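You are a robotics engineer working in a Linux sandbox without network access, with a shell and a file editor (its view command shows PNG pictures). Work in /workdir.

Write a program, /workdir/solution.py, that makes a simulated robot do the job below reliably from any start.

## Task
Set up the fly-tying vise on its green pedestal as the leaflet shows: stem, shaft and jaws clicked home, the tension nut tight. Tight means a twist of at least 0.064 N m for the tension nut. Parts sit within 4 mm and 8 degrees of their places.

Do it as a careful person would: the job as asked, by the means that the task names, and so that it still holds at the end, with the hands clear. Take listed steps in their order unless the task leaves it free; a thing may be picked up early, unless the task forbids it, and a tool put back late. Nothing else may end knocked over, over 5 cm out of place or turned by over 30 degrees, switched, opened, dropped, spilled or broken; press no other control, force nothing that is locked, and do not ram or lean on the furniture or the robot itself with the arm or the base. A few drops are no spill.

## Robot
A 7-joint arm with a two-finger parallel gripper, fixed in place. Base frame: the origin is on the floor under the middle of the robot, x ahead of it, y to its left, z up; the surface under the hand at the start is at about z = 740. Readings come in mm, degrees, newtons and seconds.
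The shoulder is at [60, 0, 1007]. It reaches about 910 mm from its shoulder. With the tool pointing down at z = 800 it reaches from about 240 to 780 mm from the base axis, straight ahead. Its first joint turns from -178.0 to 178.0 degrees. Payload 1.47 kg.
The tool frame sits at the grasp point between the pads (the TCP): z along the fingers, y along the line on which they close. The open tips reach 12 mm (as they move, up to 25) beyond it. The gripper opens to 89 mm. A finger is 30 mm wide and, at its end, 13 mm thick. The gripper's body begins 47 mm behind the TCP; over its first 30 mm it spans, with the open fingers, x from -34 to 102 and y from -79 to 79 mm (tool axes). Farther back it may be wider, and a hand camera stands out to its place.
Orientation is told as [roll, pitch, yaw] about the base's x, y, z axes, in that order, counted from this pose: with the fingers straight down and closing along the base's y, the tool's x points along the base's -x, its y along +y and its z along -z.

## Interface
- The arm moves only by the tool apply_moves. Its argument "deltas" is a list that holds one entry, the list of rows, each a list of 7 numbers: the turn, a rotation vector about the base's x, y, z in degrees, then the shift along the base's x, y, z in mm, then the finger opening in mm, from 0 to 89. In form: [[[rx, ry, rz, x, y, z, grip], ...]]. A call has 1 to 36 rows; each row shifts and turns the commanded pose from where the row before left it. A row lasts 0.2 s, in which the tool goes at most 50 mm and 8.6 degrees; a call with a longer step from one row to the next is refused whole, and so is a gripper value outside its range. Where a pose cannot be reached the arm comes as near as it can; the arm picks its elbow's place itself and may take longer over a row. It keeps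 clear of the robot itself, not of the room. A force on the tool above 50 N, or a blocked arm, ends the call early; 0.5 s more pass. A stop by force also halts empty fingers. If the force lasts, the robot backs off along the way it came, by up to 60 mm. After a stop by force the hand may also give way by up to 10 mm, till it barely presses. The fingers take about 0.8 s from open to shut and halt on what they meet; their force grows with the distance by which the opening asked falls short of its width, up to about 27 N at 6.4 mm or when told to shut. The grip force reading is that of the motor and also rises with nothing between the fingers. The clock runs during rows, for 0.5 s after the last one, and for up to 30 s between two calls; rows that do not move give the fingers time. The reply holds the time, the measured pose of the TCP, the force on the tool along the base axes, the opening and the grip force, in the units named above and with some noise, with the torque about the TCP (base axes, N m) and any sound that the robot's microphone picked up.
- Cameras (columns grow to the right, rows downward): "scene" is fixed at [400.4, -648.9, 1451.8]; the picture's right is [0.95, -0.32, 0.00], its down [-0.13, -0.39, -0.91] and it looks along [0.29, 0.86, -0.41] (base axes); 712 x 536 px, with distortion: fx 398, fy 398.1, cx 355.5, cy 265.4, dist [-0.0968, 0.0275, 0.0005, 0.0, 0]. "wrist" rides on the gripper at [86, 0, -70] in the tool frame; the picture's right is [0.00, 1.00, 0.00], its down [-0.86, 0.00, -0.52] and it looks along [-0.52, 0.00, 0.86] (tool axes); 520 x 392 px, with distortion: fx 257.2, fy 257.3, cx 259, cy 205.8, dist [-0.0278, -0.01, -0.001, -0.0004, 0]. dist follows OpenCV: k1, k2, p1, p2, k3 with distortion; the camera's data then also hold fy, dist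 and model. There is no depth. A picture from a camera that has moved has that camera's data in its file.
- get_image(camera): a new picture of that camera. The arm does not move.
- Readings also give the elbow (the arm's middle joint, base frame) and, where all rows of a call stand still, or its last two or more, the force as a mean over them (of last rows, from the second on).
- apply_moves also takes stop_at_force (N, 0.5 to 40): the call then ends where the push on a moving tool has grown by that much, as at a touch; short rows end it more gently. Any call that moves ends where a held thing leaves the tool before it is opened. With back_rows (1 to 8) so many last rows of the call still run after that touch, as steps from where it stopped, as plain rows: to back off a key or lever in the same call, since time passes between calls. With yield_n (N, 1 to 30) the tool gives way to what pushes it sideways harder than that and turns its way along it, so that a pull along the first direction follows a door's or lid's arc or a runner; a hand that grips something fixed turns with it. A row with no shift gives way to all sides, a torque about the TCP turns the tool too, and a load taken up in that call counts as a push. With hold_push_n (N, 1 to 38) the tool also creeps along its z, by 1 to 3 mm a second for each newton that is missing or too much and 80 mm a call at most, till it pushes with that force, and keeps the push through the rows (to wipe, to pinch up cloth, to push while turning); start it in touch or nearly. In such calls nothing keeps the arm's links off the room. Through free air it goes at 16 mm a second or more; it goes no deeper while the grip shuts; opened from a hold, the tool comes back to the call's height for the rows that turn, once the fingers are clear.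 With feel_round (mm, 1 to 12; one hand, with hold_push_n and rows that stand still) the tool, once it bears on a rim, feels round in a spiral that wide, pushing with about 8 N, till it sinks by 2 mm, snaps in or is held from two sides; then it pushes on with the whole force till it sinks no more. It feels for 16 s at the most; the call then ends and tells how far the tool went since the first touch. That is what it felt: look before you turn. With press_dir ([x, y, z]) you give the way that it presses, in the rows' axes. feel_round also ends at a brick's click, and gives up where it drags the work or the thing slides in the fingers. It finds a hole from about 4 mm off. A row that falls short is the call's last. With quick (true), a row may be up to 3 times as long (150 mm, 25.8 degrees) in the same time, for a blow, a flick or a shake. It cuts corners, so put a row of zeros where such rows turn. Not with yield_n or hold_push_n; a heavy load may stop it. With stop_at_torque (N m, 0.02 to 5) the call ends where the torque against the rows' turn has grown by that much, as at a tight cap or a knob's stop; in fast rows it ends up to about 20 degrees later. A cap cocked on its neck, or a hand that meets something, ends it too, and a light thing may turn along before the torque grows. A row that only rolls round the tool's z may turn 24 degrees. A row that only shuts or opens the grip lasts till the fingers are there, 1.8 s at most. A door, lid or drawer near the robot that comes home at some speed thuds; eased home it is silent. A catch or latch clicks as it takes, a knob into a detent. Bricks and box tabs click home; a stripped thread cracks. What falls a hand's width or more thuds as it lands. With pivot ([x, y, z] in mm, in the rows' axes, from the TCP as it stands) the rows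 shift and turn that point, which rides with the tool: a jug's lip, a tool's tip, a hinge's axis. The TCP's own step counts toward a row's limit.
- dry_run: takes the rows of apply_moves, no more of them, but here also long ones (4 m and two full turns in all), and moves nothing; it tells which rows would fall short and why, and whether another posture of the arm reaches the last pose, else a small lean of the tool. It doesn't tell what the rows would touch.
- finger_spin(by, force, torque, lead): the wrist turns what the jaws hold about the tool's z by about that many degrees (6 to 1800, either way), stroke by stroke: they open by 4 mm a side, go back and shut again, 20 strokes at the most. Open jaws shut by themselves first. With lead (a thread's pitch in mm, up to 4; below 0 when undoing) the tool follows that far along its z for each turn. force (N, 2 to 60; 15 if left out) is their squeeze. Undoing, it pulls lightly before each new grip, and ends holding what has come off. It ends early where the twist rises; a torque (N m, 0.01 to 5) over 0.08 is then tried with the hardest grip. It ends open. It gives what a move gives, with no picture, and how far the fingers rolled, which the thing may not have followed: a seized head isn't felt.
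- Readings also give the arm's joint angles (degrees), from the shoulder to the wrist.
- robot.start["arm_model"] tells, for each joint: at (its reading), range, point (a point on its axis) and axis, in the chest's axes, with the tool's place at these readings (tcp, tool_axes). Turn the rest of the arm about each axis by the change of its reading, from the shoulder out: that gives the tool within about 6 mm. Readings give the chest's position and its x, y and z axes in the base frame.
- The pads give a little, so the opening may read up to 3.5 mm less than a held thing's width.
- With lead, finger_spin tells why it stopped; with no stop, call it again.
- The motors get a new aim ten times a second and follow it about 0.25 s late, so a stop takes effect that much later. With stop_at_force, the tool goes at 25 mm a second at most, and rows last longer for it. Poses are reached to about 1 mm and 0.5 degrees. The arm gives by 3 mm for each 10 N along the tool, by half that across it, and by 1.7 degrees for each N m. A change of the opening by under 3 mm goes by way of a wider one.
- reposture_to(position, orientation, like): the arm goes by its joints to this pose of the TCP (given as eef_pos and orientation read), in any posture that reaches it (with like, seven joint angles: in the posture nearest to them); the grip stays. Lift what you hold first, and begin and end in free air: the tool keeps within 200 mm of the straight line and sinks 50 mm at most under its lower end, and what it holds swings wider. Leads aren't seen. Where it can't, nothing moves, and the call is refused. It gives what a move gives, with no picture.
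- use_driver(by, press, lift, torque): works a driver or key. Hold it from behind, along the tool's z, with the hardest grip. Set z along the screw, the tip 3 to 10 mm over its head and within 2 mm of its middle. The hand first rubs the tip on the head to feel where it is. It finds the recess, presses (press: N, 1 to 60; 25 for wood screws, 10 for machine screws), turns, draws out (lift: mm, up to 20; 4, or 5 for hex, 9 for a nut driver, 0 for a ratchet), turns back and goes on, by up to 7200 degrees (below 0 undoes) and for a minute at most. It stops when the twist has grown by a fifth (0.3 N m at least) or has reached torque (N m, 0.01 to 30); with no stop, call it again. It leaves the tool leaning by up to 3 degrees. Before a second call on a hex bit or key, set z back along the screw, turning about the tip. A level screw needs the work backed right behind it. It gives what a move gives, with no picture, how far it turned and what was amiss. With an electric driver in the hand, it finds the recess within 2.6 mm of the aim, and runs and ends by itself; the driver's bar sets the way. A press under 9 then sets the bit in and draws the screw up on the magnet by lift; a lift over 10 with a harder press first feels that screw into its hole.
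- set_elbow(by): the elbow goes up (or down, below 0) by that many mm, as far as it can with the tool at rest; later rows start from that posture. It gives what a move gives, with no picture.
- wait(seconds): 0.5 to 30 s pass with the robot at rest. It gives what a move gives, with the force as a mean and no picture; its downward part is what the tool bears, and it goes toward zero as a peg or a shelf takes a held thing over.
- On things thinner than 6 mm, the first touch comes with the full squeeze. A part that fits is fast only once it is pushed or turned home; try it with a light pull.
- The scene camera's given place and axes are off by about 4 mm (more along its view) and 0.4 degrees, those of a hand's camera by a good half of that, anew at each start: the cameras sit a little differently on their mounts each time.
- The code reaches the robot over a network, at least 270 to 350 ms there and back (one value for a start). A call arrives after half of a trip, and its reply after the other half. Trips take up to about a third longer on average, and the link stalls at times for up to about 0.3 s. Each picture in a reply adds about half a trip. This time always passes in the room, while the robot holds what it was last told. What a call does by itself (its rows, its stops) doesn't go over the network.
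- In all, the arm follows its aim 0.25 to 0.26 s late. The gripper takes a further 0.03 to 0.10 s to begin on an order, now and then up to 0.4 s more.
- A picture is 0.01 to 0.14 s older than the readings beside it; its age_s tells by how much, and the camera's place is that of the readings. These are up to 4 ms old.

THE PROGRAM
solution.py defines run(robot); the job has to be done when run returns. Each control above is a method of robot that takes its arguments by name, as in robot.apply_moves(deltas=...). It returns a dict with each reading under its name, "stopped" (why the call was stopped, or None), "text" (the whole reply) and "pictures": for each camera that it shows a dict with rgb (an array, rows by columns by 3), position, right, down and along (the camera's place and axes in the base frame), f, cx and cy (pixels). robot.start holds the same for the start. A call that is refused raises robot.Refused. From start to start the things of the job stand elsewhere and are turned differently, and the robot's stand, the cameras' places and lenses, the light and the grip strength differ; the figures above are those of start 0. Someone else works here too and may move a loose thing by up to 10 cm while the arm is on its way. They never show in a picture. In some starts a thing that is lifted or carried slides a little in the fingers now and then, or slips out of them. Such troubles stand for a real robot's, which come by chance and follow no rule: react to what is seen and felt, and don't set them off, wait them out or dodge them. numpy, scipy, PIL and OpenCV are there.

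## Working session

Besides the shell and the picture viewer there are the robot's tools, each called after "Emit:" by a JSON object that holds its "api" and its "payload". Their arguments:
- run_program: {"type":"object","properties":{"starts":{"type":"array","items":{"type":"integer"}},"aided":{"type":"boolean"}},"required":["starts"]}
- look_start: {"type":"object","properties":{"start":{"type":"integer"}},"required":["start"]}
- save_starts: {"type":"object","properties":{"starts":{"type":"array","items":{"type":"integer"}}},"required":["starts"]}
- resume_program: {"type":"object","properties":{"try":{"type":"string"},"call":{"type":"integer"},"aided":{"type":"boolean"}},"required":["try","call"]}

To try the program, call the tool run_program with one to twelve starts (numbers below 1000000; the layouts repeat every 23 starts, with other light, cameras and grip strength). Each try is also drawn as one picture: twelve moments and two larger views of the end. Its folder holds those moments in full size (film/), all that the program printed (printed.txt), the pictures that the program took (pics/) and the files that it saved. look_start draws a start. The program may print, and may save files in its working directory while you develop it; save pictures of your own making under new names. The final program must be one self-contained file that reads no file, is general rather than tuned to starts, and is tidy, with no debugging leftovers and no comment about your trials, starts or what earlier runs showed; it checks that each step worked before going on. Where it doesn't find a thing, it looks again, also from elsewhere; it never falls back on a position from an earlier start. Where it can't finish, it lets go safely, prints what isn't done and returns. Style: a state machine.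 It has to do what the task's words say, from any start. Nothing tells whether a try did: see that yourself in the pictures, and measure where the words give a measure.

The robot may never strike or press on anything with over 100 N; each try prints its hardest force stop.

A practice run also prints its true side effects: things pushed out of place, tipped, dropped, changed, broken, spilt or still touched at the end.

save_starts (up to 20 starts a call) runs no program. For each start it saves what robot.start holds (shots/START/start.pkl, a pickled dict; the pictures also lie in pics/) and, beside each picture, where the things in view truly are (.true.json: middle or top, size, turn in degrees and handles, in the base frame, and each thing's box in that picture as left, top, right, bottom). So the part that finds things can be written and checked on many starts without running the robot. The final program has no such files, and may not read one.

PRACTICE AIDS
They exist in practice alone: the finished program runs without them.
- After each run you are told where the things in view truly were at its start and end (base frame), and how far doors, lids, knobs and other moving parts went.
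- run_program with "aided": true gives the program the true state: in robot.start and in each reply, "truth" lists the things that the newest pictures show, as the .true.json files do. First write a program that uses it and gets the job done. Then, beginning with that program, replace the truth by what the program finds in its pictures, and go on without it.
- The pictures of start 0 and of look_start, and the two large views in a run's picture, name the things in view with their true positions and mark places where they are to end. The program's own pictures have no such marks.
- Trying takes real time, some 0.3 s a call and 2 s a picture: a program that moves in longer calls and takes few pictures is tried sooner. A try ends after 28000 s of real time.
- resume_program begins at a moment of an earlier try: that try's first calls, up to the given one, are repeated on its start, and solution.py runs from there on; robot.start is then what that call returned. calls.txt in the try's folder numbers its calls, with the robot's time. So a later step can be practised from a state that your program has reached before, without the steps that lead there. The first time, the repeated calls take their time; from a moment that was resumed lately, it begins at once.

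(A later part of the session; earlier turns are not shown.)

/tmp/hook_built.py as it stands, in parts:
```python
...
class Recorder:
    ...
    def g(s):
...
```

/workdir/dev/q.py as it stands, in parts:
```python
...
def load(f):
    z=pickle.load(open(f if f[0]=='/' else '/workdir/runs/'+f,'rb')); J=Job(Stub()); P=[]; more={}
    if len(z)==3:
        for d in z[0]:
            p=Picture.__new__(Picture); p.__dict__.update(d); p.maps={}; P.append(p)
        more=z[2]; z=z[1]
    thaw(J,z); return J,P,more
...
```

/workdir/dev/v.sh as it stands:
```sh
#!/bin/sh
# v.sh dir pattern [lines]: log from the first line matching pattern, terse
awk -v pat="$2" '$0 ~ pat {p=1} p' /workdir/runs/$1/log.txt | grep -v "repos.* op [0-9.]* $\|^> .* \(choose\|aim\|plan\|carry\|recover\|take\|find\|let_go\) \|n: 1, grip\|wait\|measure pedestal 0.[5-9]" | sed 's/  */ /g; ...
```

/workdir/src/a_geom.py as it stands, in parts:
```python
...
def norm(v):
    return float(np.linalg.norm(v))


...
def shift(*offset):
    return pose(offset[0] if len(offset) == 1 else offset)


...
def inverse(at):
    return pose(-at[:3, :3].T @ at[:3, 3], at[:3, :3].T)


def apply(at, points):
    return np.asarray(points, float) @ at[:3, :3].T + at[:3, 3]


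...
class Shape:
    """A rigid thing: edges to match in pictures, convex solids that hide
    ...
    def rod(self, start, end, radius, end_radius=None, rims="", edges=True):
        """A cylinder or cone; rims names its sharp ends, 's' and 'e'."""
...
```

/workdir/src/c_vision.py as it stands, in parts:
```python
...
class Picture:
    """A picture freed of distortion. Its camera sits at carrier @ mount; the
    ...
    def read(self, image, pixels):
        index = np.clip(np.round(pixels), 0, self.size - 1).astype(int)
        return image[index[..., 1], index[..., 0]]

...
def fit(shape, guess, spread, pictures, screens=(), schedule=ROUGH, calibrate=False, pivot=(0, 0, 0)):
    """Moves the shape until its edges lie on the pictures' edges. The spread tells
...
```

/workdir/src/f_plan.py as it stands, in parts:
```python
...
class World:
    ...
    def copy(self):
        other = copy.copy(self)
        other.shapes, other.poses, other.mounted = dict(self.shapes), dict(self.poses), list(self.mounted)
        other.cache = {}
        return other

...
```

View /workdir/dev/v.png

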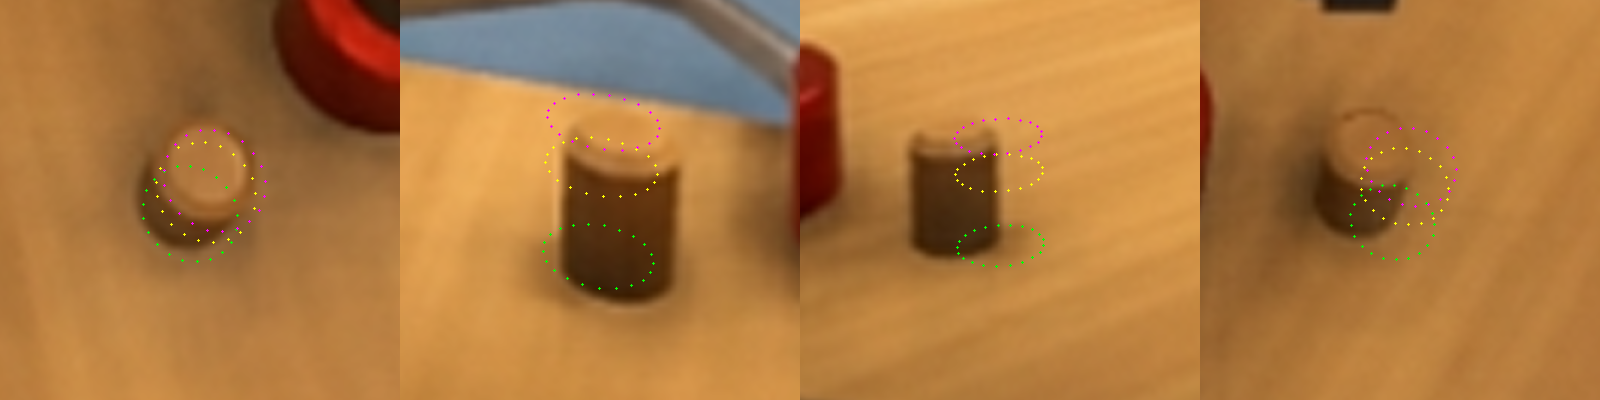

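```bash
cd /workdir; cat src/c_vision.py
```

```text
# ---------------------------------------------------------------------------
# Pictures, and fitting a shape's edges to them.
# ---------------------------------------------------------------------------


class Picture:
    """A picture freed of distortion. Its camera sits at carrier @ mount; the
    mount is shared between pictures, so that calibrating it improves all."""

    def __init__(self, shot, carrier=None, mount=None, opening=None):
        self.focal = vec(shot["f"], shot.get("fy", shot["f"]))
        self.centre = vec(shot["cx"], shot["cy"])
        matrix = np.array([[self.focal[0], 0, shot["cx"]], [0, self.focal[1], shot["cy"]], [0, 0, 1]])
        self.size = vec(*shot["rgb"].shape[1::-1])
        maps = cv2.initUndistortRectifyMap(matrix, np.array(shot.get("dist", np.zeros(5)), float), None, matrix,
                                           shot["rgb"].shape[1::-1], cv2.CV_32FC1)
        self.rgb = cv2.remap(np.ascontiguousarray(shot["rgb"]), *maps, cv2.INTER_CUBIC,
                             borderMode=cv2.BORDER_REPLICATE)
        if carrier is None:
            carrier, mount = pose(shot["position"], frame(shot["along"], vec(*shot["right"]))), np.eye(4)
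        self.carrier, self.mount, self.opening = carrier, mount, opening
        self.maps = {}

    @property
    def camera(self):
        return self.carrier @ self.mount

    @property
    def eye(self):
        return self.camera[:3, 3]

    @cached_property
    def tones(self):
        """Colours on a scale that gives dark edges their due."""
        return cv2.GaussianBlur(np.sqrt(self.rgb.astype(np.float32) + 4) * 16, (0, 0), 0.6)

    @cached_property
    def logs(self):
        return np.log(cv2.GaussianBlur(self.rgb.astype(np.float32), (0, 0), 1.0) + 6)

    @cached_property
    def clear(self):
        """The pixels that the fingers leave free."""
        mask = np.zeros(self.rgb.shape[:2], np.uint8)
        mask[4:-4, 4:-4] = 1
        if self.opening is not None:
            for corners in box_corners(hand_boxes(self.opening)[:7]):
                corners[:, 2] = np.maximum(corners[:, 2], -55)
                pixels = self.project(apply(self.carrier, corners))[0]
                cv2.fillConvexPoly(mask, cv2.convexHull(np.round(pixels).astype(np.int32)), 0)
        return cv2.erode(mask, np.ones((5, 5), np.uint8)).astype(bool)

    def edge_map(self, slack):
        """For each pixel and each of eight directions, from 0 to 255: is there
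        an edge with that normal within so many pixels?"""
        if slack not in self.maps:
            dx, dy = (cv2.Sobel(self.tones, cv2.CV_32F, k, 1 - k, scale=1 / 8) for k in (1, 0))
            xx, yy, xy = (dx * dx).sum(2), (dy * dy).sum(2), (dx * dy).sum(2)
            power, normal = np.hypot(xx - yy, 2 * xy), np.arctan2(2 * xy, xx - yy)
            strength = 255 * power / (power + 50 + 0.5 * cv2.dilate(power, np.ones((3, 3)))) * 1.5
            disc = cv2.getStructuringElement(cv2.MORPH_ELLIPSE, (2 * slack + 1, 2 * slack + 1))
            layers = [strength * np.maximum(np.cos(normal - k * np.pi / 4), 0) ** 2 for k in range(8)]
            layers = [cv2.GaussianBlur(cv2.dilate(layer, disc), (0, 0), 0.3 + slack / 3) for layer in layers]
            self.maps[slack] = np.dstack(layers).astype(np.uint8)
        return self.maps[slack]

    def project(self, points):
        """Pixels of the points, and their depths."""
        camera = self.camera
        local = (points - camera[:3, 3]) @ camera[:3, :3]
        return local[..., :2] / np.maximum(local[..., 2:], 1) * self.focal + self.centre, local[..., 2]

    def on_level(self, pixels, height):
        """Where the pixels' rays meet a level plane."""
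        rays = np.c_[(pixels - self.centre) / self.focal, np.ones(len(pixels))] @ self.camera[:3, :3].T
        return self.eye + rays * ((height - self.eye[2]) / np.minimum(rays[:, 2:], -1e-3))

    def read(self, image, pixels):
        index = np.clip(np.round(pixels), 0, self.size - 1).astype(int)
        return image[index[..., 1], index[..., 0]]

    def shows(self, points):
        pixels, depth = self.project(points)
        return self.read(self.clear, pixels) & (depth > 20)

    def peaks(self, pixels, normals, reach):
        """Offsets and weights of the picture's edges along each normal."""
        steps = np.arange(-reach - 1, reach + 1.01, 0.5)
        tangents = np.c_[-normals[:, 1], normals[:, 0]]
        profile = 0
        for aside in (-1, 0, 1):
            places = ((pixels + aside * tangents)[:, None] + steps[:, None] * normals[:, None]).astype(np.float32)
            profile = profile + cv2.remap(self.tones, places, None, cv2.INTER_CUBIC,
                                          borderMode=cv2.BORDER_REPLICATE) / 3
        slope = np.linalg.norm(profile[:, 2:] - profile[:, :-2], axis=2)
        before, here, after = slope[:, :-2], slope[:, 1:-1], slope[:, 2:]
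        is_peak = (here > before) & (here >= after)
        offsets = steps[2:-2] + 0.25 * (before - after) / np.minimum(before - 2 * here + after, -1e-6)
        weights = here ** 2 / (here ** 2 + 100) * (0.3 + 0.7 * here / (here.max(1, keepdims=True) + 1e-6))
        return offsets * is_peak, weights * is_peak


ROUGH = ((9, 3.5), (7, 2.5), (5, 1.7), (4, 1.1), (3, 0.8))
FINE = ROUGH[2:]


def visible_edges(shape, at, picture, screens=()):
    """The shape's edge points that the picture shows, with their pixels and
    their normals in the picture. Screens are (shape, pose) pairs in the way."""
    eye = apply(inverse(at), picture.eye)
    points, tangents, exists = shape.edges(eye)
    points, tangents = points[exists], tangents[exists]
    placed = apply(at, points)
    pixels, depth = picture.project(placed)
    along = picture.project(placed + 0.1 * tangents @ at[:3, :3].T)[0] - pixels
    keep = picture.shows(placed) & (np.linalg.norm(along, axis=1) * depth > 0.025 * picture.focal[0])
    keep[keep] = ~shape.hides(points[keep], eye)
    for other, other_at in screens:
        back = inverse(other_at)
        keep[keep] = ~other.hides(apply(back, placed[keep]), apply(back, picture.eye), -0.4)
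    along = unit(along[keep])
    return placed[keep], pixels[keep], np.c_[-along[:, 1], along[:, 0]]


@dataclass
class Match:
    at: np.ndarray
    score: float
    evidence: list      # for each picture: edge points, normals, and how well each agrees

    @property
    def support(self):
        """The edges that show, less those that should and do not."""
        return sum((agreement - 0.3).sum() for *_, agreement in self.evidence)

    def own_score(self, rivals):
        """The score without the edges that other things account for."""
        total, count = 0.0, 5
        for picture, points, normals, agreement in self.evidence:
            pixels, depth = picture.project(points)
            own = np.ones(len(points), bool)
            for shape, at in rivals:
                _, theirs, their_normals = visible_edges(shape, at, picture)
                close = cdist(pixels, theirs) < np.maximum(1.3 * picture.focal[0] / depth, 2.0)[:, None]
                own &= ~(close & (np.abs(normals @ their_normals.T) > 0.8)).any(1)
            total, count = total + agreement[own].sum(), count + len(points)
        return total / count


def fit(shape, guess, spread, pictures, screens=(), schedule=ROUGH, calibrate=False, pivot=(0, 0, 0)):
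    """Moves the shape until its edges lie on the pictures' edges. The spread tells
    how far it may be from the guess: three shifts, and three turns about its pivot.
    With calibrate, the camera's mount on the hand is corrected as well."""
    at = guess.copy()
    limits = np.r_[spread, (2, 2, 3, 0.3, 0.3, 0.3) if calibrate else [1e-4] * 6, [0.25] * 3 * len(pictures)]
    total = np.zeros(len(limits))
    for reach, sigma in schedule:
        rows, offsets, weights, shown = [], [], [], []
        for k, picture in enumerate(pictures):
            points, pixels, normals = visible_edges(shape, at, picture, screens)
            if len(points) < 4:
                continue
            axes, depth = picture.camera[:3, :3], picture.project(points)[1]
            pull = np.c_[normals * picture.focal, -(normals * (pixels - picture.centre)).sum(1)] / depth[:, None]
            pull = pull @ axes.T
            row = np.zeros((len(points), len(limits)))
            row[:, :6] = np.c_[pull, np.radians(np.cross(points - apply(at, pivot), pull))]
            row[:, 6:12] = -np.c_[pull @ axes, np.radians(np.cross(points - picture.eye, pull)) @ axes]
            row[:, 12 + 3 * k:15 + 3 * k] = -pull
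            slack = row[:, 12:] @ total[12:]
            offset, weight = picture.peaks(pixels + slack[:, None] * normals, normals, reach)
            rows.append(row), offsets.append(offset), weights.append(weight), shown.append((picture, points, normals))
        if not rows:
            return Match(guess, 0.0, [])
        rows, offsets, weights = np.vstack(rows), np.vstack(offsets), np.vstack(weights)
        stiffness, change = 6 * sigma ** 2 / limits ** 2, np.zeros(len(limits))
        for _ in range(8):
            belief = weights * np.exp(-0.5 * ((offsets - (rows @ change)[:, None]) / sigma) ** 2)
            belief /= belief.sum(1, keepdims=True) + 0.1
            change = np.linalg.solve(rows.T @ (rows * belief.sum(1)[:, None]) + np.diag(stiffness),
                                     rows.T @ (belief * offsets).sum(1) - stiffness * total)
        total += change
        at = shift(change[:3]) @ turn(change[3:6], norm(change[3:6]), apply(at, pivot)) @ at
        if calibrate:
            pictures[0].mount[:] = pictures[0].mount @ pose(change[6:9], rotation(change[9:12]))
    agreement = (weights * np.exp(-0.5 * ((offsets - (rows @ change)[:, None]) / 0.8) ** 2)).max(1)
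    shares = np.split(agreement, np.cumsum([len(points) for _, points, _ in shown]))
    return Match(at, agreement.sum() / (len(agreement) + 5), [(*each, share) for each, share in zip(shown, shares)])


def rate(shape, poses, pictures, slack):
    """How well the shape's edges agree with the pictures in each of the poses,
    if they may be off by the slack."""
    total, count = np.zeros(len(poses)), np.full(len(poses), 0.3)
    middles = poses[:, :3, :3] @ shape.middle + poses[:, :3, 3]
    for picture in pictures:
        distances = np.linalg.norm(middles - picture.eye, axis=1)
        chosen = np.flatnonzero(picture.shows(middles) & (distances < 480))
        if not len(chosen):
            continue
        edges = picture.edge_map(int(np.clip(round(slack * picture.focal[0] / distances[chosen].mean()), 0, 6)))
        for some in np.array_split(chosen, len(chosen) // 1000 + 1):
            local = (inverse(picture.camera) @ poses[some]).astype(np.float32)
            axes = local[:, :3, :3]
            sights = np.einsum("nij,ni->nj", poses[some, :3, :3], picture.eye - middles[some]).astype(np.float32)
            outlines = shape.outlines[(sights @ SIGHTS.T).argmax(1)]
            points, tangents = axes @ outlines[:, :3] + local[:, :3, 3:], axes @ outlines[:, 3:]
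            rays = points[:, :2] / np.maximum(points[:, 2:], 1)
            along = tangents[:, :2] - rays * tangents[:, 2:]
            normal = (np.arctan2(along[:, 0], -along[:, 1]) * np.float32(8 / np.pi) + np.float32(8.5)).astype(int) & 7
            column, row = (np.clip(rays[:, k] * float(picture.focal[k]) + float(picture.centre[k] + 0.5), 0,
                                   float(picture.size[k] - 1)).astype(int) for k in (0, 1))
            seen, weight = picture.clear[row, column], np.minimum(1, 300 / distances[some]) ** 2
            total[some] += weight * (edges[row, column, normal] * seen).mean(1) / 255
            count[some] += weight * seen.mean(1)
    return total / count


def polish(shape, at, spread, pictures, slacks=(3, 2, 2, 1, 1)):
    """The best rated pose near a guess, and its rating."""
    for k, slack in enumerate(slacks):
        poses = wobbled(at, vec(*spread) * 0.65 ** k, 250, shape.middle)
        ratings = rate(shape, poses, pictures, slack)
        at = poses[ratings.argmax()]
    return at, ratings.max()


def grid(reach, step):
    line = np.arange(-int(reach / step), int(reach / step) + 1) * float(step)
    return np.stack(np.meshgrid(line, line, [0]), -1).reshape(-1, 3)


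def scattered(poses, offsets):
    """Each of the poses shifted by each of the offsets."""
    result = np.repeat(np.array(poses)[:, None], len(offsets), 1)
    result[..., :3, 3] += offsets
    return result.reshape(-1, 4, 4)


def search(shape, guess, reach, turns, pictures, step=2.0):
    """The best level shift within reach, with the best of the turns."""
    poses = scattered([turn(Z, angle, guess[:3, 3]) @ guess for angle in turns], grid(reach, step))
    return poses[rate(shape, poses, pictures, step / 2).argmax()]


class Imprint:
    """The edges of a held part, just where one picture shows them."""

    def __init__(self, shape, at, picture):
        self.points, pixels, self.normals = visible_edges(shape, at, picture)
        offsets, weights = picture.peaks(pixels, self.normals, 4)
        best = (weights * np.exp(-0.5 * (offsets / 2.5) ** 2)).argmax(1)[:, None]
        self.shifts = np.take_along_axis(offsets, best, 1) * self.normals
        self.weights = np.take_along_axis(weights, best, 1)

    def agreement(self, motion, picture):
        """The share of the edges that another picture shows where this motion takes them."""
        points = apply(motion, self.points)
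        offsets, weights = picture.peaks(picture.project(points)[0] + self.shifts, self.normals, 2)
        found = (np.minimum(weights, self.weights) * np.exp(-0.5 * (offsets / 0.8) ** 2)).max(1)
        return found @ picture.shows(points) / self.weights.sum()
```

```bash
cd /workdir; cat src/g_find.py
```

```text
# ---------------------------------------------------------------------------
# Finding things in pictures.
# ---------------------------------------------------------------------------

CELL = 4.0
CELL_LINE = np.arange(-960, 961, CELL)
CELLS = np.stack(np.meshgrid(CELL_LINE + SHOULDER[0], CELL_LINE, [TABLE]), -1)[:, :, 0]
GREEN, BLUE, BRIGHT = np.float32([[-0.6, 1, -0.4], [-1, 0, 1], [0.3, 0.5, 0.2]])
COLOURS = {"red": lambda colours: colours @ GREEN < -0.25,
           "yellow": lambda colours: colours @ GREEN > 0.12,
           "blue": lambda colours: (colours @ (BLUE - 2 * GREEN) > 0.25) & (colours @ BLUE > 0.05)
           & (colours @ BRIGHT > -0.7),
           "pale": lambda colours: (colours @ BRIGHT > 0.05) & (np.abs(colours @ BLUE + 0.52) < 0.38),
           "black": lambda colours: colours @ BRIGHT < -0.8,
           "any": lambda colours: colours @ BRIGHT < np.inf}


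def plan_view(pictures, within):
    """The pictures' colours laid out on the table's level, and where they reach."""
    points = CELLS + 5 * Z
    total, weights = np.zeros(CELLS.shape), np.zeros(CELLS.shape[:2])
    for picture in pictures:
        near = np.linalg.norm(points - picture.eye, axis=2) < within
        near[near] = picture.shows(points[near])
        weight = (300 / np.linalg.norm(points[near] - picture.eye, axis=1)) ** 6
        total[near] += picture.read(picture.logs, picture.project(points[near])[0]) * weight[:, None]
        weights[near] += weight
    return total / np.maximum(weights, 1e-9)[..., None], weights > 0


def rectangles(view, size, yaws, count=1):
    """Where the view is high on a rectangle and low round it: contrasts and poses."""
    reach = int(norm(size) / 2 / CELL) + 8
    offsets = np.stack(np.meshgrid(*[np.arange(-reach, reach + 1) * CELL] * 2), -1)
    maps = []
    for yaw in yaws:
        outside = (np.abs(offsets @ rotation(Z * yaw)[:2, :2]) - vec(*size) / 2).max(2)
        inner, rim = (outside < 0) * (1.0 + 2 * (outside > -20)), (outside > 0) & (outside < 20)
        maps.append(cv2.filter2D(np.float32(view), -1, np.float32(inner / inner.sum() - rim / rim.sum()),
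                                 borderType=cv2.BORDER_CONSTANT))
    best, found = np.max(maps, 0), []
    for _ in range(count):
        cell = np.unravel_index(best.argmax(), best.shape)
        found.append((best[cell], pose(CELLS[cell], rotation(Z * yaws[np.argmax([each[cell] for each in maps])]))))
        best[np.linalg.norm(CELLS - CELLS[cell], axis=2) < min(size)] = -9
    return found


class Overview:
    """What pictures from above show of the table. Colours are taken relative to
    the table's own blue, which frees them of the light's."""

    def __init__(self, pictures, within=600):
        self.pictures = pictures
        colours, self.seen = plan_view(pictures, within)
        blue = colours @ BLUE
        self.cloth = np.median(colours[self.seen & (blue > np.percentile(blue[self.seen], 85) - 0.15)], 0)
        green, blue, bright = ((colours - self.cloth) @ measure for measure in (GREEN, BLUE, BRIGHT))
        self.bare = self.seen & (np.abs(blue) < 0.22) & (np.abs(bright) < 0.4)
        wide = cv2.morphologyEx(np.uint8(self.bare), cv2.MORPH_OPEN, np.ones((4, 4)))
        self.top = cv2.fillConvexPoly(wide * 0, cv2.convexHull(cv2.findNonZero(wide)), 1).astype(bool)
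        self.green = self.top & (green > 0.045) & (blue > -0.85) & (blue < -0.2)
        self.wood = self.top & self.seen & (blue < -0.85)
        self.white = self.seen & (bright > 0.25) & (blue > -0.8)

    def green_patch(self):
        return rectangles(self.green, PEDESTAL_SIZE[:2], range(0, 180, 5))[0]

    def pedestal(self):
        _, at = self.green_patch()
        guesses = [search(PEDESTAL, at @ turn(Z, half), 10, range(-6, 7, 2), self.pictures) for half in (0, 180)]
        return best_fit(PEDESTAL, guesses, FLAT, self.pictures)

    def boards(self):
        """The better way to give the two squares of wood to the two boards."""
        squares = [at for _, at in rectangles(self.wood, (BOARD_SIDE, BOARD_SIDE), range(0, 90, 3), 2)]
        matches = [[best_fit(shape, [at @ shift(BOARD_TOP * Z) @ turn(Z, angle) for angle in (0, 90, 180, 270)],
                             FLAT, self.pictures) for at in squares] for shape in BOARDS.values()]
        pairs = (matches[0][0], matches[1][1]), (matches[0][1], matches[1][0])
        return dict(zip(BOARDS, max(pairs, key=lambda pair: pair[0].score + pair[1].score)))

    def leaflet(self, ahead):
        """The leaflet's pose, if it shows; it faces the robot from about that bearing."""
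        view = self.white * 1.0 - self.bare
        contrast, at = rectangles(view, (420, 40), ahead - 90 + np.arange(-40, 41, 2))[0]
        return at @ shift(0, -20, 0) if contrast > 0.4 else None


FLAT = (5, 5, 0.01, 0.01, 0.01, 3)


def best_fit(shape, guesses, spread, pictures, screens=()):
    return max((fit(shape, guess, spread, pictures, screens) for guess in guesses), key=lambda match: match.score)


def nearest(pictures, point, most=5):
    return sorted((picture for picture in pictures if picture.shows(point[None])[0]),
                  key=lambda picture: norm(picture.eye - point))[:most]


def mean_reading(pictures, points, reading):
    """The mean over the pictures of reading(picture, pixels, pixels per mm) at each point."""
    total, count = np.zeros(len(points)), np.full(len(points), 1e-3)
    for picture in pictures:
        distances = np.linalg.norm(points - picture.eye, axis=1)
        shown = picture.shows(points) & (distances < 480)
        if shown.any():
            scale = picture.focal[0] / np.median(distances[shown])
            total[shown] += reading(picture, picture.project(points[shown])[0], scale)
            count[shown] += 1
    return total / count


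def busy(pictures, points):
    """Whether edges run more than one way near each point."""
    def crossing(picture, pixels, scale):
        edges = picture.read(picture.edge_map(int(np.clip(9 * scale, 4, 16))), pixels)
        return np.minimum(edges[:, :4], edges[:, 4:]).mean(1) / 255
    return mean_reading(pictures, points, crossing) > 0.15


def coloured(pictures, points, colour, cloth):
    """Whether the colour shows near each point."""
    def share(picture, pixels, scale):
        return picture.read(cv2.blur(np.float32(COLOURS[colour](picture.logs - cloth)), [int(30 * scale)] * 2), pixels)
    return mean_reading(pictures, points, share) > 0.018


def resting_poses(part, ups):
    """Poses of the part on the level z = 0, with its mark over the origin."""
    poses, cloud = [], part.shape.cloud
    for up in ups:
        at = pose(axes=frame(up).T)
        at = shift(-apply(at, part.mark) * (1, 1, 0) - apply(at, cloud)[:, 2].min() * Z) @ at
        reach = np.linalg.norm(apply(at, cloud)[:, :2], axis=1).max()
        count = 1 if part.spins > 4 and abs(up[2]) > 0.99 else int(np.clip(reach, 18, 90))
        poses += [turn(Z, 360 * k / count) @ at for k in range(count)]
    return poses


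def candidates(part, ups, spots, pictures, most=6):
    """The best matches of the part, resting at any of the spots."""
    shape, rests = part.shape, resting_poses(part, ups)
    large = shape.radius > 30
    poses = scattered(rests, spots[(np.round(spots[:, :2] / CELL) % 2 == 0).all(1)] if large else spots)
    ratings = rate(shape, poses, pictures, 4 if large else 2)
    middles, polished = poses[:, :3, :3] @ shape.middle + poses[:, :3, 3], []
    while len(polished) < 3 * most and len(poses) and ratings.max() > 0.15:
        k = ratings.argmax()
        polished.append(polish(shape, poses[k], (3, 3, 3, 7, 7, 4) if large else (2, 2, 3, 10, 10, 10), pictures))
        alike = np.abs(poses[:, :3, 2] @ poses[k, :3, 2]) > 0.7
        ratings[(np.linalg.norm(middles - middles[k], axis=1) < 12) & alike] = 0
    polished.sort(key=lambda pair: -pair[1])
    return [fit(shape, at, (3, 3, 3, 6, 6, 6), nearest(pictures, apply(at, shape.middle)), schedule=FINE)
            for at, _ in polished[:most]]


def find_parts(names, pictures, world, cells, any_way_up):
    """Looks for parts that are not in the world, and puts those found into it."""
    if "leaflet" in world.poses:
        across, back = apply(inverse(world.poses["leaflet"]), cells)[:, :2].T
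        cells = cells[(back < -5) | (np.abs(across) > 215 + 0.8 * back)]
    spots = np.c_[cells[:, :2], world.level(cells)]
    spots = spots[busy(pictures, spots + 6 * Z)]
    known = world.cloud(("pedestal", *BOARDS))
    spots = spots[KDTree(known).query(spots + 6 * Z)[0] > 7]
    queue = []
    for name in names:
        part = PARTS[name]
        ups = part.ups if any_way_up or part.spins > 4 else [Z]
        likely = spots[coloured(pictures, spots + 12 * Z, part.colour, world.cloth)]
        for match in candidates(part, ups, likely, pictures):
            cloud, mark = apply(match.at, part.shape.cloud), apply(match.at, part.mark)
            if (-5 < (cloud[:, 2] - world.level(cloud, -2)).min() < 11
                    and coloured(pictures, mark[None], part.colour, world.cloth)[0]
                    and not any(other == name and norm(mark - spot) < 10 for other, spot in world.blanks)):
                queue.append((match.score, name, match))
    while queue:
        queue.sort(key=lambda entry: entry[0] + 0.2 * (PARTS[entry[1]].shape.radius > 30))
        score, name, match = queue.pop()
        if name not in world.poses and score > 0.3:
            shape = PARTS[name].shape
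            own = match.own_score(world.screens(apply(match.at, shape.middle), within=shape.radius + 20))
            if own < score:
                queue.append((own, name, match))
            else:
                world.put(name, shape, match.at)


def take_stock(world, pictures, calibrate):
    """Puts into the world what pictures of the whole table show."""
    view = Overview(pictures)
    if "pedestal" not in world.poses:
        world.put("pedestal", PEDESTAL, view.pedestal().at)
    elif fit(PEDESTAL, world.poses["pedestal"], FLAT, pictures, world.screens(world.poses["pedestal"][:3, 3])
             ).score < 0.3 < (match := view.pedestal()).score:
        world.move("pedestal", match.at)
    for name, match in view.boards().items():
        world.put(name, BOARDS[name], match.at)
    for name in ("pedestal", *BOARDS) if calibrate else ():
        shape = world.shapes[name]
        world.put(name, shape, fit(shape, world.poses[name], FLAT, pictures, schedule=FINE, calibrate=True).at)
    outline = max(cv2.findContours(np.uint8(view.top), cv2.RETR_EXTERNAL, cv2.CHAIN_APPROX_NONE)[0], key=len)[:, 0]
    world.border, world.cloth, world.floor = CELLS[outline[:, 1], outline[:, 0]], view.cloth, TABLE
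    leaflet = view.leaflet(bearing(world.poses["pedestal"][:3, 3] - SHOULDER))
    if leaflet is not None:
        world.put("leaflet", LEAFLET, leaflet)
    wanted = [name for name in PARTS if name not in world.mounted]
    for name in wanted:
        world.drop(name)
    for name in filter(HOLDERS.get, wanted):
        shape, seat = PARTS[name].shape, world.poses[HOLDERS[name][0]] @ HOLDERS[name][1]
        match = fit(shape, seat, (2, 2, 0.5, 1, 1, 1), nearest(pictures, apply(seat, shape.middle)), schedule=FINE)
        if match.score > 0.25 and name not in world.handled:
            world.put(name, shape, match.at)
    for any_way_up in (False, True):
        find_parts([name for name in wanted if name not in world.poses and (any_way_up or name not in world.handled)],
                   pictures, world, CELLS[view.top & view.seen], any_way_up)


def laid_flat(part, match, world, pictures, screens):
    """The match of a small part that stands about level, made exactly so if that fits as well."""
    shape, at = part.shape, match.at
    if shape.radius > 40 or abs(at[2, 2]) < 0.985:
        return match
    middle = apply(at, shape.middle)
    axes = frame(Z * at[2, 2], at[:3, 0])
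    level = pose(middle - axes @ shape.middle, axes)
    cloud = apply(level, shape.cloud)
    height = (cloud[:, 2] - world.level(cloud, -2)).min()
    rests = abs(height) < 2.5
    flat = fit(shape, shift(-height * rests * Z) @ level, (2, 2, 0.01 if rests else 2, 0.01, 0.01, 3), pictures,
               screens, FINE)
    return flat if flat.score > match.score - 0.04 else match


def by_mouth(at, pictures, screens=()):
    """Of the cup's pose and that pose upside down, the one that has its mouth where the pictures do."""
    shape, mouth = PARTS[CUP].shape, Shape(1).circle(CUP_HEIGHT * Z, Z, CUP_BORE)
    mouth.solids = shape.solids
    return max((at, at @ turn(X, 180, shape.middle)),
               key=lambda each: fit(mouth, each, [0.1] * 6, pictures, screens, FINE[-1:]).support)


def close_match(part, world, pictures):
    """The part's pose in close pictures of where it was last seen."""
    shape, guess, others = part.shape, world.poses[part.name], world.without(part.name)
    screens = others.screens(apply(guess, shape.middle), within=shape.radius + 90)
    spread = (2, 2, 1, 1.5, 1.5, 2) if world.in_holder(part.name) else (3, 3, 3, 5, 5, 5)
    guesses = [guess, polish(shape, guess, (4, 4, 3, 6, 6, 5), pictures)[0]]
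    match = best_fit(shape, guesses, spread, pictures, screens)
    if match.score < 0.5:
        cells = CELLS[np.linalg.norm((CELLS - apply(guess, part.mark))[..., :2], axis=2) < 22]
        found = candidates(part, part.ups, np.c_[cells[:, :2], world.level(cells)], pictures, 3)
        match = max([match] + [fit(shape, each.at, spread, pictures, screens, FINE) for each in found],
                    key=lambda each: each.score)
    if part.name == CUP:
        match.at = by_mouth(match.at, pictures, screens)
    match = laid_flat(part, match, world, pictures, screens)
    if part.spins > 4 and abs(match.at[2, 2]) < 0.9999:
        match.at = pose(match.at[:3, 3], frame(match.at[:3, 2], Z))
    match.score = match.own_score(screens)
    return match
```

```bash
cd /workdir/dev; cat > t_peg.py <<'E'
exec(open('q.py').read())
PEGS={'stem board':[(95.5, 27, 4.5), (96, -34, 4.5), (96, -95.5, 4.5), (34.5, -96, 4.5), (-36.5, -96, 3),(-92.5, -96, 3)],
'head board':[(-90, -38, 6), (60, -29.5, 6), (60, 25.5, 3.5), (-61, -97, 13), (10, -96.5, 11.5),(-36.6, -40, 6)]}
runs=['042_start%d'%k for k in (0,4,7,8,11,12)]+['041_start%d'%k for k in (1,2,3)]
res={}
for run in runs:
    J,_,_=load(sorted(glob.glob('/workdir/runs/%s/ck*.pkl'%run))[0]); w=J.world
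    fs=glob.glob('/workdir/runs/%s/pics/*_wrist.json'%run); js=[json.load(open(f)) for f in fs]
    for b,pegs in PEGS.items():
        B=w.poses[b]
        for k,(x,y,r) in enumerate(pegs):
            c=apply(B,(x,y,5)); sel=[]
            for f,j in zip(fs,js):
                d=c-j['position']; z=d@j['along']
                if z>50 and abs(d@j['right'])/z<.85 and -.2<(d@j['down'])/z<.65 and norm(d)<260: sel.append((norm(d),f,j))
            sel.sort(key=lambda t:t[0]); sel=sel[:6]
            if len(sel)<3: continue
            P=[Picture({**j,'rgb':cv2.imread(f[:-4]+'png')[:,:,::-1].copy()}) for _,f,j in sel]
            best=max(((fit(Shape().rod((0,0,0),(0,0,h),rr,rims='se'),B@shift(x,y,0),(4,4,1,.01,.01,.01),P),h,rr) for h in (5,7,9,11,13,15) for rr in (r-.7,r,r+.7)),key=lambda t:t[0].score)
            m,h,rr=best; res.setdefault((b,k),[]).append((*(inverse(B)@m.at)[:3,3],h,rr,m.score))
for (b,k),v in res.items():
    v=np.array(v); g=v[v[:,5]>.35]
    print(b,PEGS[b][k],len(v),len(g),np.median(g,0) if len(g) else v[:,5], g[:,:2].std(0) if len(g) else '')
E
time OMP_NUM_THREADS=1 python t_peg.py
```

```text
stem board (95.5, 27, 4.5) 9 8 [94.6  24.86  0.1  11.    4.5   0.46] [1.29 2.09]
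stem board (96, -34, 4.5) 9 8 [ 95.99 -35.12  -0.24  11.     4.5    0.41] [1.45 1.76]
stem board (96, -95.5, 4.5) 9 6 [ 95.72 -93.61   1.18   7.     4.5    0.44] [1.   1.62]
stem board (34.5, -96, 4.5) 8 7 [ 33.43 -93.77   1.13  11.     4.5    0.43] [1.38 1.93]
stem board (-36.5, -96, 3) 8 5 [-36.1  -95.59   0.49  13.     2.3    0.45] [1.66 1.29]
stem board (-92.5, -96, 3) 9 7 [-90.14 -95.43   0.59  11.     2.3    0.48] [1.43 1.24]
head board (-90, -38, 6) 7 7 [-90.54 -39.87   1.46   7.     6.     0.43] [1.03 1.21]
head board (60, -29.5, 6) 6 4 [ 59.02 -29.96   1.9    7.     6.     0.44] [1.71 0.98]
head board (60, 25.5, 3.5) 7 4 [60.42 24.89 -0.09  7.    4.2   0.41] [1.96 1.03]
head board (-61, -97, 13) 8 4 [-61.06 -98.32   0.05   5.    12.3    0.48] [1.53 1.24]
head board (10, -96.5, 11.5) 7 4 [  9.49 -96.44   1.01  11.    10.8    0.38] [1.62 2.23]
head board (-36.6, -40, 6) 8 3 [-35.89 -39.25   0.91   5.     6.     0.37] [1.03 0.77]
real	0m38.822s
user	0m39.036s
sys	0m0.372s
```

```bash
cd /workdir/dev; ./v.sh 042_start0 "> .* aim head" 200 | grep -E "close head|plan|SETBACK|measure head|saf" | head -24;  ls ../runs/042_start0/f*find_head*
```

```text
 close head 0.64 [579.1 253.8 777. ] r[ -0. -0. -46.8] moved [-0.8 1.5 -0.4] tilt 0 err [ 0.5 0.5 -0.1] 3
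 plan fit g0.2 c0.4 lean 5/5 short 0 w 21.7 [ 6.5 0. 22.4] r[ -0. -175. -0.] 0s
 measure head 0.79 moved [ 0.2 0.1 -0.9] [-0.2 -0.2 -0. ] err [ 0.7 0.6 -1. ] 1
 705 {saf: 4, sum: [-2.7, 2.9, -44.8], n: 16, grip: 30.7} [582.5, 248.9, 800.6] F [0.0, 0.7, -0.6] op 30.8 
! SETBACK 706 take head the fingers closed to 25.2 mm instead of 21.7
 709 {saf: 8, sum: [4.2, -2.7, 43.8], n: 9, grip: 34.2} [588.5, 247.9, 843.3] F [-0.2, -0.4, -0.3] op 34.3 
 close head 0.56 [579.2 253.5 777. ] r[ -0. -0. -44.4] moved [ 0.1 -0.3 0. ] tilt 0 err [ 0.6 0.2 -0.1] 3
 plan fit g0.2 c0.4 lean 5/5 short 0 w 21.7 [ 6.5 0. 22.4] r[ -0. -175. -0.] 0s
 measure head 0.79 moved [-0.5 0.3 -0.8] [-0.1 -0.1 -0.1] err [ 0.1 0.5 -0.9] 1
 748 {saf: 4, sum: [-2.8, 2.7, -44.8], n: 15, grip: 30.7} [583.0, 251.2, 798.1] F [-0.1, 0.4, -0.5] op 30.8 
! SETBACK 749 take head the fingers closed to 25.2 mm instead of 21.7
 752 {saf: 8, sum: [3.9, -4.4, 45.4], n: 10, grip: 34.2} [588.8, 246.5, 843.7] F [0.5, 0.3, 0.2] op 34.4 
 close head 0.63 [579.2 253.8 777. ] r[ -0. -0. -44.6] moved [-0.1 0.3 0. ] tilt 0 err [ 0.5 0.5 -0.1] 3
 plan fit g0.2 c0.4 lean 5/5 short 0 w 21.7 [ 6.5 0. 22.4] r[ -0. -175. -0.] 0s
 measure head 0.79 moved [1.4 0.2 0. ] [-0.1 -0.1 -0.1] err [ 1.9 0.7 -0.1] 1
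 784 {saf: 4, sum: [-2.8, 2.8, -44.8], n: 16, grip: 30.7} [584.2, 250.5, 799.6] F [-0.4, -0.5, -0.2] op 30.7 
! SETBACK 785 take head the fingers closed to 25.1 mm instead of 21.7
 788 {saf: 8, sum: [2.7, -3.8, 44.3], n: 9, grip: 34.1} [585.7, 244.5, 844.2] F [1.4, 0.6, -0.2] op 34.3 
 close head 0.62 [579.2 253.9 777. ] r[ 0. -0. -45.2] moved [-0.9 -0.3 1.7] tilt 0 err [-0.4 0.5 -0.1] 3
 plan fit g0.2 c0.4 lean 5/5 short 0 w 21.7 [ 6.5 0. 22.4] r[ -0. -175. -0.] 0s
 measure head 0.78 moved [-0.4 0.6 -0.8] [-0.2 -0.2 0. ] err [-0.8 1.1 -0.9] 1
 857 {saf: 4, sum: [-2.8, 2.8, -44.8], n: 16, grip: 30.7} [583.4, 248.9, 800.5] F [-0.5, -0.6, 0.3] op 30.6 
 860 {saf: 8, sum: [0.0, 0.0, 45.0], n: 16} [583.4, 247.5, 844.2] F [-0.3, -0.2, -1.2] op 20.5 left -100.1 side [-368.8 105.9 -1.4] 
 870 {saf: 8, sum: [-4.0, -1.2, 44.8], n: 9, grip: 30.7} [200.7, 357.4, 986.9] F [0.2, 0.0, -0.1] op 30.8 
../runs/042_start0/f0700_find_head.jpg
../runs/042_start0/f0742_find_head.jpg
../runs/042_start0/f0778_find_head.jpg
../runs/042_start0/f0852_find_head.jpg
```

```bash
cd /workdir/dev; awk '/> .* aim washer/{p=1} p' ../runs/042_start0/log.txt | grep -E "close|plan |SETBACK|REFUSED|measure head|measure washer|hunt \[|stock" | sed 's/  */ /g; s/array//g' | cut -c1-230 | head -50; grep -E "plan (park|fit)|> .* take" ../runs/042_start0/log.txt | tail -8 | cut -c1-150
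```

```text
 measure head 0.68 moved [ 0.5 -0.2 0.5] [ 0.5 0.9 -0.3] rel [ 0.3 0.2 -0.5] r[-0.8 -0.9 0.3] err [-0.5 0.4 -0.7] 3
 close washer 0.42 [569.7 425.4 740. ] r[ 0. -0. 6.] moved [-1.6 -1.4 1.6] tilt 0 err [-0.3 -0.6 -0. ] 3
> 963 plan washer cpu 94
 plan fit g0.0 c0.6 lean 0/89 short 0 w 19.6 [ 0. 0. 26.4] r[ 0. 180. 0.] 0s
 measure washer 0.51 moved [ 0.3 0.2 -0.4] [ 0. 0.1 -0. ] err [-0. -0.4 -0.4] 1
 974 reposture_to REFUSED it found no way there; nothing moved {'position': ([ 124.8, 330.3, 1111.7]), 'orientation': ([ 45.1, -88.8, -26.6]), 'like': ([108.9, -27. , 15.8, 151.1, -75.1, 97.5, -54. ])}
! SETBACK 974 carry washer the arm refused a move (it found no way there; nothing moved)
 measure head 0.67 moved [ 1.2 -0.6 0.2] [-0.3 0.3 -0.2] rel [-0.6 1.1 -0.3] r[-0.7 -1.3 0. ] err [-0.3 0.1 -0.5] 3
> 996 plan washer cpu 96
 plan fit g0.0 c1.6 lean -1/89 short 0 w 19.6 [ 0. 0. 26.4] r[ 0. 180. 0.] 0s
 999 reposture_to REFUSED it found no way there; nothing moved {'position': ([ 77.6, 314.5, 921.8]), 'orientation': ([-29.5, 88.5, 168.9]), 'like': ([ 87.9, 13.3, 46.6, 148.5, -68.9, 106.3, 164. ])}
! SETBACK 999 carry washer the arm refused a move (it found no way there; nothing moved)
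 1000 reposture_to REFUSED it found no way there; nothing moved {'position': ([149.4, 286.8, 968.5]), 'orientation': ([ 69.6, 19.3, -110.9]), 'like': ([ 65.4, -6.7, 46.8, 141.1, -47.5, 95.5, 74. ])}
 1000 reposture_to REFUSED it found no way there; nothing moved {'position': ([149.4, 286.8, 968.5]), 'orientation': ([ 69.6, 19.3, -110.9]), 'like': ([ 65.4, -6.7, 46.8, 141.1, -47.5, 95.5, 74. ])}
 1000 reposture_to REFUSED it found no way there; nothing moved {'position': ([149.4, 286.8, 968.5]), 'orientation': ([ 69.6, 19.3, -110.9]), 'like': ([ 65.4, -6.7, 46.8, 141.1, -47.5, 95.5, 74. ])}
! SETBACK 1000 aim washer there is no place to look from
 1001 reposture_to REFUSED it found no way there; nothing moved {'position': ([149.4, 286.8, 968.5]), 'orientation': ([ 69.6, 19.3, -110.9]), 'like': ([ 65.4, -6.7, 46.8, 141.1, -47.5, 95.5, 74. ])}
 1001 reposture_to REFUSED it found no way there; nothing moved {'position': ([149.4, 286.8, 968.5]), 'orientation': ([ 69.6, 19.3, -110.9]), 'like': ([ 65.4, -6.7, 46.8, 141.1, -47.5, 95.5, 74. ])}
 1001 reposture_to REFUSED it found no way there; nothing moved {'position': ([103.5, 298.1, 935. ]), 'orientation': ([ 69.6, 19.3, -110.9]), 'like': ([ 85.8, 6.3, 33.2, 134.9, -46.5, 101. , 84. ])}
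! SETBACK 1001 aim washer there is no place to look from
 1002 reposture_to REFUSED it found no way there; nothing moved {'position': ([149.4, 286.8, 968.5]), 'orientation': ([ 69.6, 19.3, -110.9]), 'like': ([ 65.4, -6.7, 46.8, 141.1, -47.5, 95.5, 74. ])}
 1002 reposture_to REFUSED it found no way there; nothing moved {'position': ([149.4, 286.8, 968.5]), 'orientation': ([ 69.6, 19.3, -110.9]), 'like': ([ 65.4, -6.7, 46.8, 141.1, -47.5, 95.5, 74. ])}
 measure head 0.62 moved [ 0.6 -0.9 -0.1] [-0.1 -0.7 0.9] rel [-0.9 2.1 -0.4] r[-0.4 -0.7 0.9] err [-0.3 0.3 -0.5] 3
> 1018 plan washer cpu 99
 plan fit g0.0 c0.7 lean -1/89 short 0 w 19.6 [ 0. 0. 26.4] r[ 0. 180. 0.] 0s
 1021 reposture_to REFUSED it found no way there; nothing moved {'position': ([ 125.1, 330. , 1031.6]), 'orientation': ([ 33.3, -89.2, -14.8]), 'like': ([ 70.1, -26.1, 52.9, 155.7, -67.4, 81.9, -44. ])}
! SETBACK 1021 carry washer the arm refused a move (it found no way there; nothing moved)
 measure head 0.66 moved [-2.1 1.6 0.1] [ 0. -0.1 -0.5] rel [ 0.6 -0.1 -0.3] r[-0.4 -0.6 0.4] err [-0.5 0.6 -0.4] 3
> 1042 plan washer cpu 100
 plan park g0.0 c0.0 lean -1/0 short 0 w 19.6 [ 0. 0. 26.4] r[ 0. 180. 0.] 0s
> 1048 plan washer cpu 101
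 plan park g0.0 c0.0 lean -1/0 short 0 w 19.6 [ 0.9 0. 26.1] r[ 0. 180. 0.] 0s
 measure head 0.64 moved [ 0.3 -0.4 -0.6] [-0.5 0.2 -0.1] rel [ 0.5 0.4 -0.9] r[-0. -0.9 0.3] err [-0.3 0.1 -1. ] 3
 close washer 0.44 [470.5 287.5 739. ] r[-0.2 0.3 9.8] moved [ 2.4 -0. -1. ] tilt 0 err [ 0.5 -0.5 -1. ] 3
> 1074 plan washer cpu 103
! SETBACK 1074 plan washer the hand has no room for it
 stock 15 missing [] True
 measure head 0.66 moved [ 0.1 -0.1 0.2] [0.5 0.4 0.2] rel [ 0.4 0.5 -0.7] r[-0.6 -1.1 0.5] err [-0.4 -0. -0.9] 3
 close washer 0.48 [470. 287.6 738.5] r[ -0.1 -0.1 -22.9] moved [-0.7 -0.6 -0.3] tilt 0 err [-0. -0.4 -1.5] 3
> 1150 plan washer cpu 119
! SETBACK 1150 plan washer the hand has no room for it
 measure head 0.63 moved [ 0.7 -0.1 0.1] [ 0.3 -0.4 0.3] rel [-0.2 0.8 -0.7] r[-0.9 -0.7 0.8] err [-0.2 -0.1 -0.8] 3
 close washer 0.41 [470.2 287.8 740. ] r[ 0. -0. -22.9] moved [0.2 0.2 1.5] tilt 0 err [ 0.2 -0.2 -0. ] 3
> 1182 plan washer cpu 125
 plan fit g0.0 c0.5 lean 0/89 short 0 w 19.6 [ 0. 0. 26.4] r[ 0. 180. 0.] 0s
 measure washer 0.55 moved [ 0.1 -0.2 -0.3] [ 0. -0. -0.] err [ 0.3 -0.4 -0.3] 1
 1194 reposture_to REFUSED it found no way there; nothing moved {'position': ([ 125.2, 328.7, 1110.9]), 'orientation': ([ 88.8, -59.1, -70. ]), 'like': ([108.6, -27.8, 16.3, 151.9, -75.2, 96.9, -24. ])}
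! SETBACK 1194 carry washer the arm refused a move (it found no way there; nothing moved)
 measure head 0.63 moved [-0.1 -0.2 0.1] [-0.1 0.1 -0.1] rel [-0. 1. -0.6] r[-0.8 -0.7 0.8] err [-0.4 -0.1 -0.7] 3
> 1215 plan washer cpu 127
> 1182 take washer cpu 125
 plan park g0.0 c0.0 lean -1/0 short 0 w 19.6 [ 0.   0.  26.4] r[  0. 180.   0.] 0s
 plan fit g0.0 c0.7 lean 0/89 short 0 w 19.6 [ 0.   0.  26.4] r[  0. 180.   0.] 0s
> 1248 take washer cpu 130
 plan fit g0.0 c0.4 lean -1/89 short 0 w 19.6 [ 0.   0.  26.4] r[  0. 180.   0.] 0s
 plan fit g0.0 c0.6 lean -1/89 short 0 w 19.6 [ 0.   0.  26.4] r[  0. 180.   0.] 0s
 plan park g0.0 c0.0 lean -1/0 short 0 w 19.6 [ 0.   0.  26.4] r[  0. 180.   0.] 0s
 plan park g0.0 c0.0 lean -1/3 short 0 w 19.6 [ 1.2  0.  26.4] r[  -0. -177.   -0.] 0s
```

```bash
cd /workdir/dev; awk '/> .* aim jaws/{p=1} p' ../runs/042_start11/log.txt | grep -E "close|^ plan |SETBACK|REFUSED|slid|hunt \[|stock|give_up" | sed 's/  */ /g; s/array//g' | cut -c1-150 | head -50
```

```text
 close jaws 0.59 [559.6 144.7 756.2] r[ -0.2 -1.1 -41.1] moved [-0.6 0.6 -0. ] tilt 1 no truth 3
 plan park g0.6 c0.9 lean 32/4 short 1.5 w 17.9 [-4.9 -3.1 26.3] r[ -0. -147. -0.] 2s
 slid False true 0.78
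 close jaws 0.54 [137.3 524.1 757.6] r[ 16.9 -34. 49.1] moved [0.2 0.8 0.8] tilt 37 no truth 3
 plan park g0.6 c0.8 lean 4/4 short 1.5 w 17.9 [-4.9 -3.1 26.3] r[ -0. -147. -0.] 2s
 slid False true 0.89
 close jaws 0.49 [104.5 508.3 757.3] r[-11.5 -35. -28.4] moved [-0.4 0.3 0.8] tilt 36 no truth 3
 plan park g0.6 c0.8 lean 4/4 short 1.5 w 17.9 [-4.9 -3.1 26.3] r[ -0. -147. -0.] 2s
 slid False true 0.80
 close jaws 0.50 [138.2 490.6 757.8] r[ -6.6 -36.2 -19.6] moved [-0.2 0.4 1.1] tilt 37 no truth 3
 plan park g0.6 c0.7 lean 4/4 short 1.5 w 17.9 [-4.9 -3.1 26.3] r[ -0. -147. -0.] 2s
 slid False true 0.79
 close jaws 0.46 [190. 524.7 758.5] r[ -1.7 -36.7 -1.2] moved [0.7 1.2 1.9] tilt 37 no truth 3
 plan park g0.6 c0.7 lean 4/4 short 3 w 17.9 [-4.9 -3.1 26.3] r[ -0. -147. -0.] 1s
 slid False true 0.85
 close jaws 0.49 [175.9 494.2 757.4] r[ 4.6 -37.3 19.7] moved [-0.3 0.8 0.6] tilt 37 no truth 3
 plan park g0.6 c0.8 lean 5/4 short 1.5 w 17.9 [-4.9 -3.1 26.3] r[ -0. -147. -0.] 2s
 slid False true 0.84
 close jaws 0.51 [173.2 524.3 757.9] r[ 5.1 -36.8 8.5] moved [0.9 1.4 0.9] tilt 37 no truth 3
 plan park g0.6 c0.8 lean 5/4 short 3 w 17.9 [-4.9 -3.1 26.3] r[ -0. -147. -0.] 2s
 slid False true 0.88
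 close jaws 0.53 [173.8 526.2 757.9] r[ -0.6 -36.9 -0.7] moved [-0.9 0.9 1.1] tilt 37 no truth 3
 plan park g0.6 c0.7 lean 4/4 short 3 w 17.9 [-4.9 -3.1 26.3] r[ -0. -147. -0.] 2s
 slid False true 0.84
 close jaws 0.54 [185.8 510.6 757.9] r[ 7.4 -36.2 21.1] moved [-0.8 -0.1 1.1] tilt 37 no truth 3
 plan park g0.6 c0.7 lean 4/4 short 3 w 17.9 [-4.9 -3.1 26.3] r[ -0. -147. -0.] 1s
 slid False true 0.89
 close jaws 0.51 [188.9 514.6 758. ] r[ 8.9 -35.9 20.2] moved [-0.5 0.1 1.2] tilt 37 no truth 3
 plan park g0.6 c0.8 lean 4/4 short 3 w 17.9 [-4.9 -3.1 26.3] r[ -0. -147. -0.] 2s
 slid False true 0.84
 close jaws 0.46 [134.1 525.3 757.5] r[ 5.8 -37. 7.4] moved [-0.6 -1.1 0.4] tilt 37 no truth 3
! SETBACK 1356 plan jaws the hand has no room for it
 close jaws 0.54 [133.5 526. 757.2] r[ 1.1 -36.9 8.6] moved [-0.6 0.8 0.1] tilt 37 no truth 3
 plan park g0.6 c0.8 lean 4/4 short 1.5 w 17.9 [-4.9 -3.1 26.3] r[ -0. -147. -0.] 1s
 slid False true 0.86
 close jaws 0.55 [155.1 552.2 758.2] r[ -3.3 -37. -4.2] moved [0.4 0. 1.4] tilt 37 no truth 3
 plan park g0.6 c0.7 lean 4/4 short 3 w 17.9 [-4.9 -3.1 26.3] r[ -0. -147. -0.] 1s
 slid False true 0.84
 close jaws 0.46 [138. 511.5 757.8] r[ -0.1 -37.1 0.7] moved [-1.4 0.7 1. ] tilt 37 no truth 3
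 plan park g0.6 c0.7 lean 4/4 short 1.5 w 17.9 [-4.9 -3.1 26.3] r[ -0. -147. -0.] 1s
 slid False true 0.84
> 1475 give_up jaws cpu 151
```

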